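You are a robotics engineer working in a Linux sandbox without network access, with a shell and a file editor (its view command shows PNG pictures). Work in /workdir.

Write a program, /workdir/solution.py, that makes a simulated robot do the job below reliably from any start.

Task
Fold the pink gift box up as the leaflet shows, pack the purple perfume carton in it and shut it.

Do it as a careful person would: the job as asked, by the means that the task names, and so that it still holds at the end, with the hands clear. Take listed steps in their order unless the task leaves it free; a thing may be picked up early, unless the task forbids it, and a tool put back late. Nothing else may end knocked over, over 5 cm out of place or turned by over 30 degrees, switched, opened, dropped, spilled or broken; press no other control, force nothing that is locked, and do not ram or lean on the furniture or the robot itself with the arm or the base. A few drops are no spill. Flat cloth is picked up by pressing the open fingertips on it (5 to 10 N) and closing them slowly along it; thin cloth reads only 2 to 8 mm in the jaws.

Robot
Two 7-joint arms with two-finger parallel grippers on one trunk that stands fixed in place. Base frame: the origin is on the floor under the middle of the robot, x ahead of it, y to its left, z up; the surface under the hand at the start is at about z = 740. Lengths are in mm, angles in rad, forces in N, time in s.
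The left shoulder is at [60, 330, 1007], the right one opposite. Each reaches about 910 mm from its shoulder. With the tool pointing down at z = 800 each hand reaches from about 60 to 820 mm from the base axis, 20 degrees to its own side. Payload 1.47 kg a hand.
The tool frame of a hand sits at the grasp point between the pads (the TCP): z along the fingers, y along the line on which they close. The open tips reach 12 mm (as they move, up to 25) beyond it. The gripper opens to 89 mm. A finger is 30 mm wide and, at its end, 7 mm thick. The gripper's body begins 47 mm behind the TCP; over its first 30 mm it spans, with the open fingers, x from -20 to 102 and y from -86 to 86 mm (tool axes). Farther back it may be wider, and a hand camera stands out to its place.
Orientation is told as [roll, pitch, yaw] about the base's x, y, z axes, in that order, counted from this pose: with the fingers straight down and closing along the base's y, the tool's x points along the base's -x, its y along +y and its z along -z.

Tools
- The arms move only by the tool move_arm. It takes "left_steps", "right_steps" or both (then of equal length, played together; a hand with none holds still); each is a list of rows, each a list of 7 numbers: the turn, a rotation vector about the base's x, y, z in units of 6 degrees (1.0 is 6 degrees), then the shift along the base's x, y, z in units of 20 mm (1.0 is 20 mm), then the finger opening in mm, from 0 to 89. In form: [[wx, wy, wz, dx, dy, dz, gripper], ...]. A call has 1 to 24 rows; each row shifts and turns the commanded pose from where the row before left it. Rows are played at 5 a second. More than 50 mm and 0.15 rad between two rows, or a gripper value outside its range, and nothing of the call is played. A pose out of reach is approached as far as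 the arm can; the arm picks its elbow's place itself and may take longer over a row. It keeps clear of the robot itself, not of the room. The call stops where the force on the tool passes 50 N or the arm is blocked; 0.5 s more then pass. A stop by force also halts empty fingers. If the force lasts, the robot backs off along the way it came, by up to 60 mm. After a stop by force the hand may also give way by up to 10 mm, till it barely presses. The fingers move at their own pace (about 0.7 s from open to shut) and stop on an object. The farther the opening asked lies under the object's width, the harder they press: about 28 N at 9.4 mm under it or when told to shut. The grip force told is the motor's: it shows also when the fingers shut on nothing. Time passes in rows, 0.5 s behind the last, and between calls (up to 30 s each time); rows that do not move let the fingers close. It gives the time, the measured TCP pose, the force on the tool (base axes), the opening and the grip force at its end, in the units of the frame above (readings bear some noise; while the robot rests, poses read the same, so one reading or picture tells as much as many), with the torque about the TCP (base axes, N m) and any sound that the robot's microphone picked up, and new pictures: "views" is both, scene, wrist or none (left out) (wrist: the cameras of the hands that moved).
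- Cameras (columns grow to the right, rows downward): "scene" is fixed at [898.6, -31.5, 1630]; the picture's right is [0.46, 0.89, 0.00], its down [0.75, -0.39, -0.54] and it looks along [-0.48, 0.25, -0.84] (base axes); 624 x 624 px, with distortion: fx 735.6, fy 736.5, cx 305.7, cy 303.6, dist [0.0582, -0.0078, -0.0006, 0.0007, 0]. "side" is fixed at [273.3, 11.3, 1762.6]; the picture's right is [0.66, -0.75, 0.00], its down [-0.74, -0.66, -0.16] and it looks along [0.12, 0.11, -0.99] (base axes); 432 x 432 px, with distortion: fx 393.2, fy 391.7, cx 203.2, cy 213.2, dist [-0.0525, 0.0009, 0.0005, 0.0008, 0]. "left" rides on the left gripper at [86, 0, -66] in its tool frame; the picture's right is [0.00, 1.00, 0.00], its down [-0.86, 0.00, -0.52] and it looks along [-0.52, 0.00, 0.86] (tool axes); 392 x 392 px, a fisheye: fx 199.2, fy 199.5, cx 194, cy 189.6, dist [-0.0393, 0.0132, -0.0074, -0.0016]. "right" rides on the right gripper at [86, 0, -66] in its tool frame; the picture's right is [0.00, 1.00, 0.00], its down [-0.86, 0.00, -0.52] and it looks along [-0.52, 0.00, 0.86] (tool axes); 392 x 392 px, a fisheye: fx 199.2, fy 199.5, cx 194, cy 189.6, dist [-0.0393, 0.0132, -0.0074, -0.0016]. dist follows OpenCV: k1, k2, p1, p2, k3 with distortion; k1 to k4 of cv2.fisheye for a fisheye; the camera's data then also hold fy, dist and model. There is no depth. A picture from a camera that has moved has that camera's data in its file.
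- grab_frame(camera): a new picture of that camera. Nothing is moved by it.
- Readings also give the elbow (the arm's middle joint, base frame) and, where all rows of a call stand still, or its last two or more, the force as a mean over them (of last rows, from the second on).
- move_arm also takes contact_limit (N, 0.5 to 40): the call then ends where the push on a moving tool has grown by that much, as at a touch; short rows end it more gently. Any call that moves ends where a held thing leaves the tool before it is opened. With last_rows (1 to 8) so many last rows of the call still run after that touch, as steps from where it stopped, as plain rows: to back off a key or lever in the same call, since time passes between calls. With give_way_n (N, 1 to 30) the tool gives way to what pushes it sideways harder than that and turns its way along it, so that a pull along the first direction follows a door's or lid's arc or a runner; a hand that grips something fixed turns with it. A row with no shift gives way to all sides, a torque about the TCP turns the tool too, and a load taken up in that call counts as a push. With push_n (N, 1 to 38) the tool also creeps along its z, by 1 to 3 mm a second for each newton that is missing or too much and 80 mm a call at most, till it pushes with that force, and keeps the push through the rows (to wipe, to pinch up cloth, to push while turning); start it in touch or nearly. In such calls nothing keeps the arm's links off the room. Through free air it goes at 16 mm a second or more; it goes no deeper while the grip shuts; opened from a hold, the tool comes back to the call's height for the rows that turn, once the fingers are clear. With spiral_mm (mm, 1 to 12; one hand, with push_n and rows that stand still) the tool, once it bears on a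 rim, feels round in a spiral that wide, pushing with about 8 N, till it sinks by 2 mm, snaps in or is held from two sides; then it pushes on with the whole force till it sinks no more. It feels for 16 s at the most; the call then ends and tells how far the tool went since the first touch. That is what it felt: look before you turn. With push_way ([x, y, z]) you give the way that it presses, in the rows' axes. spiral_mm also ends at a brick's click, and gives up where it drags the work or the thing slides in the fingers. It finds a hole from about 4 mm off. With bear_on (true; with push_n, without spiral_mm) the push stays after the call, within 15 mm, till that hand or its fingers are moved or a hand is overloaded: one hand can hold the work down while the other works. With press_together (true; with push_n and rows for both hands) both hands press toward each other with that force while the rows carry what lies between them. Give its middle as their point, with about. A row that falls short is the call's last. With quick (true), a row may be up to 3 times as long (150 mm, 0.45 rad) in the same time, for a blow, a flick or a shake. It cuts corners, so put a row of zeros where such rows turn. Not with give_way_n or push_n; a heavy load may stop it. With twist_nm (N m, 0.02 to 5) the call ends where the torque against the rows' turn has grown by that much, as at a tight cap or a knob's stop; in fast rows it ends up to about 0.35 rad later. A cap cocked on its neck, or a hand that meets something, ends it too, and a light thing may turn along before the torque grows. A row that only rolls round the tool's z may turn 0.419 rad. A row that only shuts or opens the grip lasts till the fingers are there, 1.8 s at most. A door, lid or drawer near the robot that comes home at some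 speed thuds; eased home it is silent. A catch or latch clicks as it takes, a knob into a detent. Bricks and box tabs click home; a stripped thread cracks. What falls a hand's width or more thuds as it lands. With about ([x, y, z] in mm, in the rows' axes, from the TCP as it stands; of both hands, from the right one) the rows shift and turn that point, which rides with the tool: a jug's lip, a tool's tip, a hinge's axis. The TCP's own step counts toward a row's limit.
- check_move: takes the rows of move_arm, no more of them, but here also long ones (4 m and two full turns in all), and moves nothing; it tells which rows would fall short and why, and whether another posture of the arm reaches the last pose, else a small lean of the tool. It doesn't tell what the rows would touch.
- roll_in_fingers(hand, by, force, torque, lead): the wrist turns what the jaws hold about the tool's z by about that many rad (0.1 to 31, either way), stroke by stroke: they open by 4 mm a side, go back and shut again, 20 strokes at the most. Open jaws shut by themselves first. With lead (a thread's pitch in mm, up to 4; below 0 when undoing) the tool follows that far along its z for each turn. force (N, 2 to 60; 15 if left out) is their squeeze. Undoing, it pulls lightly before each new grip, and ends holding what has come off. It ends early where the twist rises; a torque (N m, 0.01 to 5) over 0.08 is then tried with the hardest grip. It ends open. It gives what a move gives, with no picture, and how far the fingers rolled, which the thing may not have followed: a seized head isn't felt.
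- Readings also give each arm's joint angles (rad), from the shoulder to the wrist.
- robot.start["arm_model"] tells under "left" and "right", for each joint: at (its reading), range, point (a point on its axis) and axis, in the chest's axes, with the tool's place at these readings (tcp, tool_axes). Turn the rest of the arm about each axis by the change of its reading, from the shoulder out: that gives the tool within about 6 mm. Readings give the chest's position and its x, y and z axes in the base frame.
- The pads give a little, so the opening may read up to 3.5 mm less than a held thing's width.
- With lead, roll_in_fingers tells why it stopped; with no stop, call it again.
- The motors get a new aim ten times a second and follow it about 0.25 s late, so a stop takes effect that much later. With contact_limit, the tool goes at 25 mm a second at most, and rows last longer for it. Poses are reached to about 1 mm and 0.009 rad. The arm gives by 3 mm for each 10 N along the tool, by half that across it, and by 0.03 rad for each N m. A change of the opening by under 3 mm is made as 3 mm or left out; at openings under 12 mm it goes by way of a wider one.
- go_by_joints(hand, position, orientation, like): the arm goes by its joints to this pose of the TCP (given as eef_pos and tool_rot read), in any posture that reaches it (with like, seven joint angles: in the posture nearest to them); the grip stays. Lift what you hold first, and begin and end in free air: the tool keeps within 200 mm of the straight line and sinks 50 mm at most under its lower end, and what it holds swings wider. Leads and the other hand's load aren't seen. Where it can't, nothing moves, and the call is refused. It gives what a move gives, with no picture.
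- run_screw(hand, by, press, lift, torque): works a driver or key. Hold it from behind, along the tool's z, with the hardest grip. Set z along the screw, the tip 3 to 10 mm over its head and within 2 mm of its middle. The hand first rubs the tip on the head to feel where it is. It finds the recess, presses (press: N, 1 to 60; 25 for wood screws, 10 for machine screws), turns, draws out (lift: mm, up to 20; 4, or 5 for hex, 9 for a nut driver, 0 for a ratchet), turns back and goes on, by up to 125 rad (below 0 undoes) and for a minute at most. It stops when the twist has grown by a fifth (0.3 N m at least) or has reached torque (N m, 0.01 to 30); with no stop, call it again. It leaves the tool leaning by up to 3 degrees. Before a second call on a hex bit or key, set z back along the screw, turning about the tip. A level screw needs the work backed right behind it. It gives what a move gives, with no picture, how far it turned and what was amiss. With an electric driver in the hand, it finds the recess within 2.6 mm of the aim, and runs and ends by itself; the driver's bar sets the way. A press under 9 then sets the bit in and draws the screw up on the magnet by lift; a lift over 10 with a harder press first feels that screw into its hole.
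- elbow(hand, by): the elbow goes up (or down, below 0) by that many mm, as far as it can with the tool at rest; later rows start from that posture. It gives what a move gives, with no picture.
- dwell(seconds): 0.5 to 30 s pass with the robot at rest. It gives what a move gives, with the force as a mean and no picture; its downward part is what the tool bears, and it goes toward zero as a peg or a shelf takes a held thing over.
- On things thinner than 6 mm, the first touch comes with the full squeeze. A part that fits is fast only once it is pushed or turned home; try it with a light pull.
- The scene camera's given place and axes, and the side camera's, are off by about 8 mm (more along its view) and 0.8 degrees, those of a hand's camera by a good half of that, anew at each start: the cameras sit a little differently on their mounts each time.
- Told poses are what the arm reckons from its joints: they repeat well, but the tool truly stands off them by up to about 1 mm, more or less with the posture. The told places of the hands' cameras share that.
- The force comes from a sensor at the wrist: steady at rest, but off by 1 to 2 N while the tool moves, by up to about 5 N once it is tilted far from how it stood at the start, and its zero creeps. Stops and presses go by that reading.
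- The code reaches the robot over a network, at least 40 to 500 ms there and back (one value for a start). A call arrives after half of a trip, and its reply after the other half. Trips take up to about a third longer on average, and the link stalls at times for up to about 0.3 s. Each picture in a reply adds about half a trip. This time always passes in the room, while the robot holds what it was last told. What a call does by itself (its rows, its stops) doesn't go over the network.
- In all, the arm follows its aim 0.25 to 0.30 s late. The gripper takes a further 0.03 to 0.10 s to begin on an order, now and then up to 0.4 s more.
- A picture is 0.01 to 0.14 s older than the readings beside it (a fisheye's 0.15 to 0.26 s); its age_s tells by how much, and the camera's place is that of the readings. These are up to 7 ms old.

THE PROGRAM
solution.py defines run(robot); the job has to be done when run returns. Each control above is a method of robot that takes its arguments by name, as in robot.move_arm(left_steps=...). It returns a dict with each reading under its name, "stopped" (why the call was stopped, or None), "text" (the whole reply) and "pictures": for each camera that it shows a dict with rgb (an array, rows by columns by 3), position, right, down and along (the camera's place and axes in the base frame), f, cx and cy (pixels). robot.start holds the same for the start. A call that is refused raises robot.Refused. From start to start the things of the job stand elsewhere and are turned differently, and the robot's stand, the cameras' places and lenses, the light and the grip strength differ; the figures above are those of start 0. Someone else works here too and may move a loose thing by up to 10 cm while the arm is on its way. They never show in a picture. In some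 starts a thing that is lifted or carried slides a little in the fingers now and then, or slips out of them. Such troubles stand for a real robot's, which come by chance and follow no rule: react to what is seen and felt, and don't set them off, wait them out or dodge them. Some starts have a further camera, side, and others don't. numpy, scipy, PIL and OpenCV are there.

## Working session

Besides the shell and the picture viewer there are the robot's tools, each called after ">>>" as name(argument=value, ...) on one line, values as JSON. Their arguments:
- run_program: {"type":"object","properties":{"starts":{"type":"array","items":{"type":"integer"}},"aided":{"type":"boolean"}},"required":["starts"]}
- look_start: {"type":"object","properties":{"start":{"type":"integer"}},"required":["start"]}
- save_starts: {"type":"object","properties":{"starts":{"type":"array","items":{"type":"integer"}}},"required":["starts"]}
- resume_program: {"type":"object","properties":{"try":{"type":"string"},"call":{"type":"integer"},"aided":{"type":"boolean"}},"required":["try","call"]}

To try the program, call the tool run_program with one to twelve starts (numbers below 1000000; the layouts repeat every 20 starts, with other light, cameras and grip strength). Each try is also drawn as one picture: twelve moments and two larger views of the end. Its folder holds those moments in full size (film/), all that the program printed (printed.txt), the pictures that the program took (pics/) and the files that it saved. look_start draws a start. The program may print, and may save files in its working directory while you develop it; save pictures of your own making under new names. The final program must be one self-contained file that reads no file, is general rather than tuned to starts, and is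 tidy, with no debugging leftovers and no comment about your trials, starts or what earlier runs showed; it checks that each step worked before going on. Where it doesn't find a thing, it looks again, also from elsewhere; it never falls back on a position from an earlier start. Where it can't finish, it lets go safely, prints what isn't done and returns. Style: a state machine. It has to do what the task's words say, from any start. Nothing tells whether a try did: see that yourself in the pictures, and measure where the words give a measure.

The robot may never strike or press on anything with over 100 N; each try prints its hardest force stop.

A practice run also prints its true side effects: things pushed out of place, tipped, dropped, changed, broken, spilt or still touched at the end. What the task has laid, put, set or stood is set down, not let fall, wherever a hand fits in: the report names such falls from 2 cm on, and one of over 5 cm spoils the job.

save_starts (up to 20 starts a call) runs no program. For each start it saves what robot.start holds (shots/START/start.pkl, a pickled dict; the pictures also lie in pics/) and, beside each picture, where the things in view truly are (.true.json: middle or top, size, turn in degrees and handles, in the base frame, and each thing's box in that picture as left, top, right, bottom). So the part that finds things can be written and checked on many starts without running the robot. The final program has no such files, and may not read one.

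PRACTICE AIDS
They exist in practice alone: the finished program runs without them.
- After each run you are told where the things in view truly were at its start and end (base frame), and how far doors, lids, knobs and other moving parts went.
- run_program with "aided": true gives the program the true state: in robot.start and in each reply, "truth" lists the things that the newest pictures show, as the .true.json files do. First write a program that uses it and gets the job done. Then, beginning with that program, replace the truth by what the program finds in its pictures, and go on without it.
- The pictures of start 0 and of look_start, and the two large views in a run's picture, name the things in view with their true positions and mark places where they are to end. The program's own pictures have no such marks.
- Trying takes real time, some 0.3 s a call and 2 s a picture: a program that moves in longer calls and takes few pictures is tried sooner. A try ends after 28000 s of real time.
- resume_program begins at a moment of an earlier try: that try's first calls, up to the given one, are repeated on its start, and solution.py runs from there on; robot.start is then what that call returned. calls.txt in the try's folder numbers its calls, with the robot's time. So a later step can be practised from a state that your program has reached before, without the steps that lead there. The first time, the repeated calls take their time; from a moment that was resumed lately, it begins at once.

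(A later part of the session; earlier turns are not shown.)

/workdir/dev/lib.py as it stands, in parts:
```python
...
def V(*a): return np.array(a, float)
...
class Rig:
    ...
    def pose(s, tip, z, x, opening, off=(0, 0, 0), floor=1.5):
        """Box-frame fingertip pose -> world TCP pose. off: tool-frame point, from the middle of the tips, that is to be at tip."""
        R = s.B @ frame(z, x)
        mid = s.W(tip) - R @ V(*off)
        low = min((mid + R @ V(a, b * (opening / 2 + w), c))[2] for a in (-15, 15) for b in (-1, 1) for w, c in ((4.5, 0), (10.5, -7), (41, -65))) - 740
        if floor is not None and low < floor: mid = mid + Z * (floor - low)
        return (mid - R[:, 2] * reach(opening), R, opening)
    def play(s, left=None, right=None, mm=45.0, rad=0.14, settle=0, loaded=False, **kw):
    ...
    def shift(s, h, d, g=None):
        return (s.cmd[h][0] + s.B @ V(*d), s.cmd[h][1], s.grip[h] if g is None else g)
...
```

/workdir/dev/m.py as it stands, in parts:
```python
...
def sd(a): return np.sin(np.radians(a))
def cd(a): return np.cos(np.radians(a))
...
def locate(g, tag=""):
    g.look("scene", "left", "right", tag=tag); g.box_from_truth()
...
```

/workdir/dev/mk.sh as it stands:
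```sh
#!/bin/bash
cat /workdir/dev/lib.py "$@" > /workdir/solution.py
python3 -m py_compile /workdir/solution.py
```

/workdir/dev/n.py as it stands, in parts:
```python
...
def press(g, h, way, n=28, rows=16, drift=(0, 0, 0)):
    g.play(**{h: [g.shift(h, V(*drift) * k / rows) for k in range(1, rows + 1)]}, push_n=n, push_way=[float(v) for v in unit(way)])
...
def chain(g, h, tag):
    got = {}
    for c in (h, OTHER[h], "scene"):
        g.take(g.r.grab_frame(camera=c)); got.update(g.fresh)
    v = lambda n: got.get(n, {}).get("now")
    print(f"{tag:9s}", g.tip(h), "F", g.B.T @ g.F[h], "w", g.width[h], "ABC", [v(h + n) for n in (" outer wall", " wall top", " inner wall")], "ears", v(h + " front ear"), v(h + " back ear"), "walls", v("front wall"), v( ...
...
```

>>> resume_program(try="038_start3", call=85, aided=true)

```text
start 3: the program ran to its end; ended at 560 s after 282 calls; force stops 0; side effects: none; picture: runs/045_start3/film.png
truly, at the start (base frame, mm): pink gift box middle [475.0, 142.0, 741.0], turned -97.0 degrees; purple perfume carton middle [557.0, -112.0, 758.0], turned 21.0 degrees; pink gift box inside top [479.0, 142.0, 743.0], turned -97.0 degrees; pink gift box right inner wall middle [452.0, -36.0, 741.0], turned to 0.0 degrees (shut 90.0, open 0.0); pink gift box right wall top middle [456.0, -7.0, 741.0], turned to 0.0 degrees (shut 90.0, open 0.0); pink gift box right back ear middle [539.0, 19.0, 741.0], turned to 0.0 degrees (shut 90.0, open 0.0); pink gift box right outer wall middle [460.0, 23.0, 741.0], turned to -0.0 degrees (shut 90.0, open 0.0); pink gift box right lid wing middle [622.0, 21.0, 741.0], turned to 0.0 degrees (shut 90.0, open 0.0); pink gift box right front ear middle [382.0, 40.0,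 741.0], turned to -0.0 degrees (shut 90.0, open 0.0); pink gift box left front ear middle [411.0, 265.0, 741.0], turned to -0.0 degrees (shut 90.0, open 0.0); pink gift box front wall middle [396.0, 152.0, 741.0], turned to 0.0 degrees (shut 90.0, open 0.0); pink gift box left outer wall middle [491.0, 261.0, 741.0], turned to -0.0 degrees (shut 90.0, open 0.0); pink gift box back wall middle [555.0, 132.0, 741.0], turned to -0.0 degrees (shut 90.0, open 0.0); pink gift box left wall top middle [494.0, 291.0, 741.0], turned to 0.0 degrees (shut 90.0, open 0.0); pink gift box left inner wall middle [498.0, 320.0, 741.0], turned to 0.0 degrees (shut 90.0, open 0.0); pink gift box lid middle [633.0, 122.0, 741.0], turned to -0.0 degrees (shut 90.0, open 0.0)
truly, at the end (base frame, mm): pink gift box middle [512.0, 144.0, 741.0], turned -86.0 degrees; purple perfume carton middle [466.0, -264.0, 758.0], turned 0.0 degrees; pink gift box inside top [516.0, 144.0, 743.0], turned -86.0 degrees; pink gift box left wall top middle [503.0, 269.0, 787.0], turned to 32.3 degrees (shut 90.0, open 0.0); pink gift box left lid wing middle [574.0, 249.0, 847.0], turned to -1.3 degrees (shut 90.0, open 0.0); pink gift box left inner wall middle [505.0, 245.0, 797.0], turned to 80.2 degrees (shut 90.0, open 0.0); pink gift box right lid wing middle [587.0, 47.0, 847.0], turned to 0.1 degrees (shut 90.0, open 0.0); pink gift box left front ear middle [475.0, 233.0, 767.0], turned to 85.9 degrees (shut 90.0, open 0.0); pink gift box left outer wall middle [504.0, 253.0, 763.0], turned to 52.2 degrees (shut 90.0, open 0.0); pink gift box right inner wall middle [524.0, -35.0, 743.0], turned to 0.0 degrees (shut 90.0, open 0.0); pink gift box right front ear middle [487.0, 50.0, 767.0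], turned to 85.5 degrees (shut 90.0, open 0.0); pink gift box right wall top middle [522.0, -6.0, 742.0], turned to 0.1 degrees (shut 90.0, open 0.0); pink gift box left back ear middle [539.0, 237.0, 769.0], turned to 85.4 degrees (shut 90.0, open 0.0); pink gift box right outer wall middle [520.0, 24.0, 742.0], turned to 0.7 degrees (shut 90.0, open 0.0); pink gift box right back ear middle [551.0, 54.0, 769.0], turned to 84.0 degrees (shut 90.0, open 0.0); pink gift box tuck flap middle [594.0, 149.0, 920.0], turned to -0.0 degrees (shut 90.0, open 0.0)
truly, parts that move: pink gift box right inner wall turns from 90 (shut) to 0 (open) degrees: 0 at the start, 0 to 0 on the way, 0 at the end; pink gift box right wall top turns from 90 (shut) to 0 (open) degrees: 0 at the start, 0 to 0.1 on the way, 0.1 at the end; pink gift box right back ear turns from 90 (shut) to 0 (open) degrees: 0 at the start, -66.4 to 162.9 on the way, 84 at the end; pink gift box right outer wall turns from 90 (shut) to 0 (open) degrees: -0 at the start, -0.1 to 3.8 on the way, 0.7 at the end; pink gift box right lid wing turns from 90 (shut) to 0 (open) degrees: 0 at the start, 0 to 0.1 on the way, 0.1 at the end; pink gift box right front ear turns from 90 (shut) to 0 (open) degrees: -0 at the start, -78.9 to 165.1 on the way, 85.5 at the end; pink gift box left front ear turns from 90 (shut) to 0 (open) degrees: -0 at the start, -78.9 to 164.8 on the way, 85.9 at the end; pink gift box front wall turns from 90 (shut) to 0 (open) degrees: 0 at the start, 0 to 161.6 on the way, 88.6 at the end
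```

```bash
cd /workdir && dev/lg | cut -c1-170
```

```text
/workdir/runs/045_start3/
  >  BW=51 LOW=1 lid=1 ROW=1 TF=1 box (array([463.,  58.,   1.]), -89.0, 0)
pinch          t=171 L tip[-62.  146.4 115. ] F[ 0.5  1.4 -0.7] w2.9
  > moved BW=82 FW=1 LFE=1 LOW=1 lid=6 ROW=1 TF=0 box (array([-1., -6.,  2.]), -90.0, 0)
  > 140 BW=135 FW=1 LBE=-1 LFE=1 lid=6 TF=-0 box (array([-1., -2.,  2.]), -90.0, 0)
[  0.7  -1.8 -10.4 160.4 102.6  59.  -35.3]
   OFF right 5.6 0.014
  > taken BW=139 FW=1 LBE=-6 LFE=1 lid=1 RBE=-6 TF=-0 box (array([-1., -2.,  1.]), -90.0, 0)
               t=192 L tip[-62.4 -59.3  95.2] F[-1.7 -1.2  1.9] w3.1 R tip[30.2 17.6 36.2] F[0.  3.9 4.3] w0.0
   OFF right 10.7 0.017
  > 158 BW=144 FW=1 LBE=-15 LFE=1 lid=2 RBE=-15 box (array([-1., -4.,  1.]), -90.0, 0)
               t=195 L tip[-63.9 -78.7  66. ] F[-1.1  1.2 -1.2] w54.4 R tip[29.6 13.5 32. ] F[0.8 3.7 9.4] w0.0
  > pressed BW=155 FW=1 LFE=1 lid=2 RBE=-49 box (array([-1., -4.,  1.]), -90.0, 0)
               t=199 L tip[-64.  -78.7  66.1] F[-1.   1.2 -1.3] w54.4 R tip[29.1 10.2 23.1] F[-0.4  7.  24.2] w0.0
repinched      t=204 L tip[-62.  -67.4  82.3] F[-1.2 -1.2 -1.4] w4.0 R tip[30.2  7.  22.6] F[-1.8  2.8 14.4] w0.0
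   OFF right 24.8 0.029
  > upright BW=92 FW=1 LBE=-32 LFE=1 LLW=1 LOW=1 lid=-3 RBE=-32 TF=0 box (array([2., 8., 6.]), -89.0, 2)
   OFF left 4.7 0.005
  > tipped BW=79 FW=1 LBE=-25 LFE=1 LOW=1 lid=-10 RFE=1 ROW=1 box (array([ 4., 11., 15.]), -90.0, 10)
tipped         t=228 L tip[-60.  128.  132.1] F[2.2 2.3 6.5] w3.1 R tip[  39.4 -150.6   39.5] F[ 0.3 -0.3  0. ] w0.0
{'pink gift box': (array([ 4., 11., 15.]), 10), 'front wall': (array([  5., -68.,  29.]), None)}
  > laid BW=89 FW=1 LBE=-24 LFE=1 LOW=1 lid=-4 RBE=-32 RFE=1 ROW=1 box (array([ 1.,  9., 11.]), -88.0, 10)
hold           t=250 L tip[-25.3  24.6   4.3] F[ 1.3 -1.  25.2] w0.0 R tip[ 35.7 -98.5   6.3] F[ 0.7 -0.9 -5.2] w0.0
  > pressed BW=85 FW=25 LBE=-24 LFE=1 LOW=1 lid=-4 RBE=-32 RFE=1 ROW=1 box (array([1.2, 5. , 1. ]), -87.0, 0)
front 70   [ 38.8 -77.7  36.6] F [ 0.5 -3.  -3.9] w 0.0 [62.0]
front 100  [ 38.3 -53.6  42.9] F [ 0.1 -4.2 -4.2] w 0.0 [93.0]
front 130  [ 37.8 -29.9  37.5] F [ 0.2 -4.   0.7] w 0.0 [123.5]
   OFF right 7.4 0.011
front 156  [ 37.4 -18.3  28. ] F [ 4.4 -7.2  9. ] w 0.0 [142.7]
pressed    [ 37.3 -11.6  15.9] F [ 4.4 -7.6 30.6] w 0.0 [161.6, -78.9]
  > front LBE=-24 LFE=-41 RBE=-32 RFE=-41 box (array([-1.1, -0.9,  1. ]), -86.0, 0)
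hold           t=297 L tip[-12.4  -3.2   2.9] F[-1.3 -1.3 24.2] w0.0
ear 0      [123.6  71.7  16.9] F [ 0.2  1.2 -0.4] w 0.0 [2.7, 84.1]
ear 168    [60.4 32.  18.1] F [ 0.7 -0.3  0.3] w 0.0 [162.9, 81.4]
ear 0      [123.3 -71.7  17.2] F [ 0.4 -0.  -0.4] w 0.0 [-3.3, 89.9]
ear 168    [ 59.9 -31.4  19.3] F [ 0.6  1.2 -0.3] w 0.0 [165.1, 81.0]
  > ears LBE=-24 LFE=-41 RBE=84 RFE=86 box (array([-0.1, -1. ,  1. ]), -86.0, 0)
hold           t=361 R tip[13.3 -4.1  2.6] F[ 5.1 -3.8 25.6] w0.0
ear 0      [-123.7   71.2   16.9] F [ 0.1  1.8 -0.9] w 0.0 [3.0, 82.0]
ear 168    [-59.7  32.4  17.7] F [-0.7  0.1 -0.2] w 0.0 [165.2, 82.1]
ear 0      [-123.9  -71.5   17.2] F [-0.6  0.5 -0.7] w 0.0 [4.0, 81.9]
ear 168    [-61.2 -31.4  18.6] F [-0.9  1.8  0. ] w 0.0 [164.8, 81.4]
  > ears LBE=85 LFE=86 RBE=84 RFE=86 box (array([ 0.9, -1.1,  1. ]), -86.0, 0)
EARS DONE 419.0
hold           t=435 R tip[42.4 -3.4  7.8] F[ 1.7 -2.1 23.2] w0.0
  >  BW=82 FW=81 LBE=85 LFE=86 lid=-4 RBE=84 RFE=86 box (array([0., 0., 1.]), -86.0, 0)
seat      [-91.8   1.1  53.6] F [0.  0.3 4.6] w 80.0 ABC [0.0, -0.0, -0.0] ears 86.3 86.2 walls 82.1 78.3 [0. 0. 1.]
   OFF left 4.1 0.019
drawn     [-91.6   2.3  51.2] F [-0.5  0.9  5.4] w 52.4 ABC [0.0, -0.0, -0.0] ears 85.8 90.2 walls 89.2 86.6 [0. 0. 1.]
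seated    [-92.6   0.1 120.7] F [0.  0.4 0.2] w 51.6 ABC [None, None, None] ears 85.8 85.4 walls 89.2 83.6 [0. 0. 1.]
p1 [-203.9    0.7    0.8] [-6.9  0.6  2.7]
peeled    [-198.9    0.2   44.1] F [0.5 0.4 0.2] w 41.5 ABC [0.1, -0.5, 23.9] ears 85.8 85.4 walls 89.2 83.6 [0. 0. 1.]
free      [-143.9   -0.7  120.1] F [-0.3  0.2  0.3] w 30.4 ABC [38.3, 1.4, 24.9] ears None None walls 88.8 83.6 [0. 0. 1.]
r1        [-130.4    0.9   66.4] F [-0.8  0.9 -0.3] w 0.0 ABC [64.2, 2.0, 25.9] ears 86.9 85.4 walls 88.5 83.6 [0. 0. 1.]
up        [-94.7  -0.1  80.2] F [-0.2  0.5  0.7] w 0.0 ABC [87.4, 3.6, 29.1] ears 89.2 89.0 walls 88.5 83.6 [0. 0. 1.]
open      [-113.4    0.2   80. ] F [-0.4  0.4  0.9] w 43.6 ABC [88.1, 4.8, 32.9] ears 89.3 89.1 walls 88.5 83.6 [0. 0. 1.]
over 60   [-86.    0.1  78.6] F [-1.3  0.6  1.6] w 43.9 ABC [90.5, 11.8, 48.2] ears 90.0 90.1 walls 88.5 83.6 [0. 0. 1.]
over 90   [-73.7  -0.4  59.9] F [-0.7  1.   2.5] w 44.4 ABC [90.5, 15.6, 74.0] ears 90.1 90.1 walls 88.5 83.6 [0. 0. 1.]
over 120  [-75.8  -0.7  39. ] F [ 0.2 -0.2  2.1] w 41.5 ABC [90.0, 13.1, 108.9] ears 89.5 89.5 walls 88.5 83.6 [0. 0. 1.]
over 145  [-80.1  -0.5  26.7] F [2.3 1.1 1.3] w 31.2 ABC [88.8, 12.1, 130.7] ears 89.4 89.2 walls 88.5 83.7 [0. 0. 1.]
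pinch 22  [-83.6   0.7  23.4] F [1.2 1.1 4.7] w 22.3 ABC [90.5, 20.1, 134.7] ears 90.0 89.9 walls 88.5 84.0 [0. 0. 1.]
pinch 15  [-87.3   0.7  22.1] F [0.9 1.  2.8] w 16.8 ABC [90.5, 36.3, 129.1] ears 90.0 89.9 walls 88.5 84.2 [-1.   0.1  2. ]
pinch 0   [-90.6   0.4  21.8] F [-0.9  0.3  3. ] w 11.2 ABC [90.6, 51.8, 124.3] ears 90.0 90.0 walls 88.5 84.4 [-1.   0.1  2. ]
   OFF left 5.4 0.006
down 16   [-89.4  -0.1  20.8] F [ 0.2 -4.3 14.1] w 9.2 ABC [90.5, 59.0, 120.4] ears 89.9 89.9 walls 88.6 84.5 [ 0.9 -1.1  2. ]
   OFF left 10.8 0.008
down 10   [-89.2   0.1  20.2] F [ 0.6 -9.6 26.8] w 9.2 ABC [90.5, 60.4, 119.1] ears 89.9 89.9 walls 88.6 84.5 [ 0.9 -1.1  2. ]
   OFF left 12.5 0.008
down 4    [-89.1   1.9  15.8] F [ 0.5 -7.3 27.9] w 9.2 ABC [90.4, 61.4, 118.2] ears 89.8 89.9 walls 88.7 84.5 [ 1.  -0.1  2. ]
let go    [-89.6   0.3  11.1] F [ 0.1  0.2 -0.2] w 26.8 ABC [88.6, 44.9, 113.1] ears 89.4 89.3 walls 88.6 84.5 [-7.9  1.6  5. ]
wide      [-89.5   0.   15.2] F [0.  0.5 0.6] w 80.0 ABC [57.6, 32.3, 80.3] ears 86.2 85.4 walls 88.6 84.5 [-6.9  1.5  1. ]
  > side LBE=85 LFE=86 LIW=80 LLW=-1 LOW=52 LWT=32 RBE=84 RFE=86 ROW=1 box (array([-5.9,  1.4,  1. ]), -86.0, 0)
```

```bash
cd /workdir
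grep -n -- "\[-94.7 " runs/045_start3/trace.txt | cut -c1-60; t=$(grep -- "\[-94.7 " runs/045_start3/trace.txt | head -1| cut -d' ' -f1); grep " $t s" runs/045_start3/calls.txt
cat > dev/r4.py <<'E'
def run(robot):
    g = Rig(robot); locate(g); h = "left"; s = -1; cam = (0, -1, 0)
    P = lambda x, z: g.pose((s * x, 0, z), D, cam, 0)
    g.play(left=[P(103, 70), P(107, 55)], mm=5, settle=2); chain(g, h, "low")
    for n, a in ((6, 10), (12, 20), (16, 35), (20, 45)):
        press(g, h, g.B @ V(-s * cd(a), 0, -sd(a)), n, 10); chain(g, h, f"push {n}")
    g.play(left=[g.shift(h, (s * 3, 0, 10)), P(88, 70)], settle=2); chain(g, h, "over")
    g.play(left=P(85, 62), settle=2, loaded=True); chain(g, h, "on")
    for n in (10, 20):
        press(g, h, -Z, n, 10); chain(g, h, f"top {n}")
    g.play(left=[P(85, 70), P(95, 80)], settle=2); chain(g, h, "up")
E
dev/mk.sh dev/m.py dev/n.py dev/r4.py
```

```text
148:501.1 l [-94.7  -0.1  80.2] F[-0.2  0.5  0.7] q[ 90  50 
299 501.1 s move_arm
```

>>> resume_program(try="045_start3", call=299, aided=true)

```text
start 3: the program ran to its end; ended at 529 s after 44 calls; force stops 1, the hardest at 97 N; side effects: gift box is still touched; gift box left inner is still touched; picture: runs/046_start3/film.png
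truly, at the start (base frame, mm): pink gift box middle [475.0, 142.0, 741.0], turned -97.0 degrees; purple perfume carton middle [557.0, -112.0, 758.0], turned 21.0 degrees; pink gift box inside top [479.0, 142.0, 743.0], turned -97.0 degrees; pink gift box right inner wall middle [452.0, -36.0, 741.0], turned to 0.0 degrees (shut 90.0, open 0.0); pink gift box right wall top middle [456.0, -7.0, 741.0], turned to 0.0 degrees (shut 90.0, open 0.0); pink gift box right back ear middle [539.0, 19.0, 741.0], turned to 0.0 degrees (shut 90.0, open 0.0); pink gift box right outer wall middle [460.0, 23.0, 741.0], turned to -0.0 degrees (shut 90.0, open 0.0); pink gift box right lid wing middle [622.0, 21.0, 741.0], turned to 0.0 degrees (shut 90.0, open 0.0); pink gift box right front ear middle [382.0, 40.0, 741.0], turned to -0.0 degrees (shut 90.0, open 0.0); pink gift box left front ear middle [411.0, 265.0, 741.0], turned to -0.0 degrees (shut 90.0, open 0.0); pink gift box front wall middle [396.0, 152.0, 741.0], turned to 0.0 degrees (shut 90.0, open 0.0); pink gift box left outer wall middle [491.0, 261.0, 741.0], turned to -0.0 degrees (shut 90.0, open 0.0); pink gift box back wall middle [555.0, 132.0, 741.0], turned to -0.0 degrees (shut 90.0, open 0.0); pink gift box left wall top middle [494.0, 291.0, 741.0], turned to 0.0 degrees (shut 90.0, open 0.0); pink gift box left inner wall middle [498.0, 320.0, 741.0], turned to 0.0 degrees (shut 90.0, open 0.0); pink gift box lid middle [633.0, 122.0, 741.0], turned to -0.0 degrees (shut 90.0, open 0.0)
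truly, at the end (base frame, mm): pink gift box middle [513.0, 129.0, 741.0], turned -85.0 degrees; purple perfume carton middle [466.0, -264.0, 758.0], turned 0.0 degrees; pink gift box inside top [517.0, 130.0, 743.0], turned -85.0 degrees; pink gift box left inner wall middle [506.0, 205.0, 814.0], turned to 27.8 degrees (shut 90.0, open 0.0); pink gift box left wall top middle [504.0, 229.0, 797.0], turned to 38.4 degrees (shut 90.0, open 0.0); pink gift box right front ear middle [489.0, 35.0, 768.0], turned to 85.6 degrees (shut 90.0, open 0.0); pink gift box right back ear middle [555.0, 40.0, 769.0], turned to 84.1 degrees (shut 90.0, open 0.0); pink gift box left outer wall middle [504.0, 226.0, 768.0], turned to 81.2 degrees (shut 90.0, open 0.0); pink gift box front wall middle [458.0, 124.0, 768.0], turned to 87.7 degrees (shut 90.0, open 0.0); pink gift box left back ear middle [538.0, 223.0, 769.0], turned to 87.8 degrees (shut 90.0, open 0.0); pink gift box left front ear middle [473.0, 216.0, 768.0], turned to 89.3 degrees (shut 90.0, open 0.0); pink gift box left lid wing middle [575.0, 236.0, 846.0], turned to -1.3 degrees (shut 90.0, open 0.0); pink gift box right outer wall middle [523.0, 10.0, 742.0], turned to 0.6 degrees (shut 90.0, open 0.0); pink gift box back wall middle [570.0, 134.0, 768.0], turned to 83.1 degrees (shut 90.0, open 0.0); pink gift box right wall top middle [526.0, -20.0, 742.0], turned to 0.0 degrees (shut 90.0, open 0.0); pink gift box lid middle [584.0, 136.0, 845.0], turned to -5.1 degrees (shut 90.0, open 0.0)
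truly, parts that move: pink gift box right inner wall turns from 90 (shut) to 0 (open) degrees: 0 at the start, 0 to 0 on the way, -0 at the end; pink gift box right wall top turns from 90 (shut) to 0 (open) degrees: 0 at the start, 0 to 0 on the way, 0 at the end; pink gift box right back ear turns from 90 (shut) to 0 (open) degrees: 0 at the start, -66.4 to 162.9 on the way, 84.1 at the end; pink gift box right outer wall turns from 90 (shut) to 0 (open) degrees: -0 at the start, -0.1 to 3.7 on the way, 0.6 at the end; pink gift box right lid wing turns from 90 (shut) to 0 (open) degrees: 0 at the start, 0 to 0.1 on the way, 0.1 at the end; pink gift box right front ear turns from 90 (shut) to 0 (open) degrees: -0 at the start, -78.9 to 165.1 on the way, 85.6 at the end; pink gift box left front ear turns from 90 (shut) to 0 (open) degrees: -0 at the start, -78.9 to 164.8 on the way, 89.3 at the end; pink gift box front wall turns from 90 (shut) to 0 (open) degrees: 0 at the start, 0 to 161.6 on the way, 87.7 at the end
```

```bash
cd /workdir && dev/lg | cut -c1-170
```

```text
/workdir/runs/046_start3/
  >  BW=84 FW=88 LBE=89 LFE=89 LIW=29 LLW=-1 LOW=87 LWT=4 RBE=84 RFE=86 box (array([511., 138.,   1.]), -86.0, 0)
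low       [-106.7   -0.5   53.5] F [-0.7 -0.5  0.5] w 0.0 ABC [90.0, 2.3, 25.6] ears 89.5 89.5 walls 88.5 83.6 [0. 0. 1.]
push 6    [-105.4   -0.1   53.5] F [-4.9 -1.4  1.9] w 0.0 ABC [90.8, 7.3, 25.6] ears 97.2 93.6 walls 88.3 83.5 [0. 0. 1.]
push 12   [-103.8   -0.    53.8] F [-10.6  -2.3   6. ] w 0.0 ABC [91.4, 11.4, 25.6] ears 114.6 100.3 walls 88.0 83.3 [0. 0. 1.]
push 16   [-102.3    0.3   53.6] F [-13.   -2.5   9.6] w 0.0 ABC [91.5, 23.1, 25.6] ears 116.9 101.4 walls 88.0 83.2 [0. 0. 1.]
push 20   [-98.9   0.5  52.2] F [-13.6  -4.7  14.2] w 0.0 ABC [91.4, 51.5, 25.6] ears 117.0 100.1 walls 88.0 83.2 [0. 0. 1.]
over      [-91.3   0.3  64. ] F [-18.    1.7   1. ] w 0.0 ABC [91.8, 46.5, 25.6] ears 138.9 104.9 walls 87.7 83.1 [4.1 0.7 7. ]
   OFF left 4.0 0.009
on        [-88.8   1.1  63.3] F [-23.7   2.9   2.8] w 0.0 ABC [92.2, 48.5, 25.9] ears 155.6 109.9 walls 87.7 83.0 [6.1 1.6 7. ]
top 10    [-88.5   0.7  51.7] F [-21.6  -1.2   8.8] w 0.0 ABC [92.2, 55.3, 26.0] ears 155.6 109.9 walls 87.7 83.0 [9.1 1.4 1. ]
top 20    [-87.9   1.   51. ] F [-21.7  -7.2  21.8] w 0.0 ABC [92.2, 60.2, 26.0] ears 155.6 109.9 walls 87.7 83.0 [9.1 1.4 1. ]
   STOPPED: stopped in row 4 (right hand): the force on the tool passed its limit at 97 N (the readings are from after the
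up        [-82.5  -0.9  69.4] F [-0.2  0.7  1.3] w 0.0 ABC [81.1, 38.3, 27.7] ears 89.3 87.8 walls 87.7 83.1 [9.1 1.4 1. ]
```

```bash
cd /workdir; ls dev; ls runs | tail -10
```

```text
cam.py
e1.py
e10.py
e11.py
e12.py
e2.py
e3.py
e4.py
e5.py
e6.py
e7.py
e8.py
e9.py
geo.py
lg
lib.py
m.py
mk.sh
mont.py
n.py
r1.py
r2.py
r3.py
r4.py
t_ik.py
tv.py
037_start3
038_start3
039_start3
040_start3
041_start3
042_start3
043_start3
044_start3
045_start3
046_start3
```

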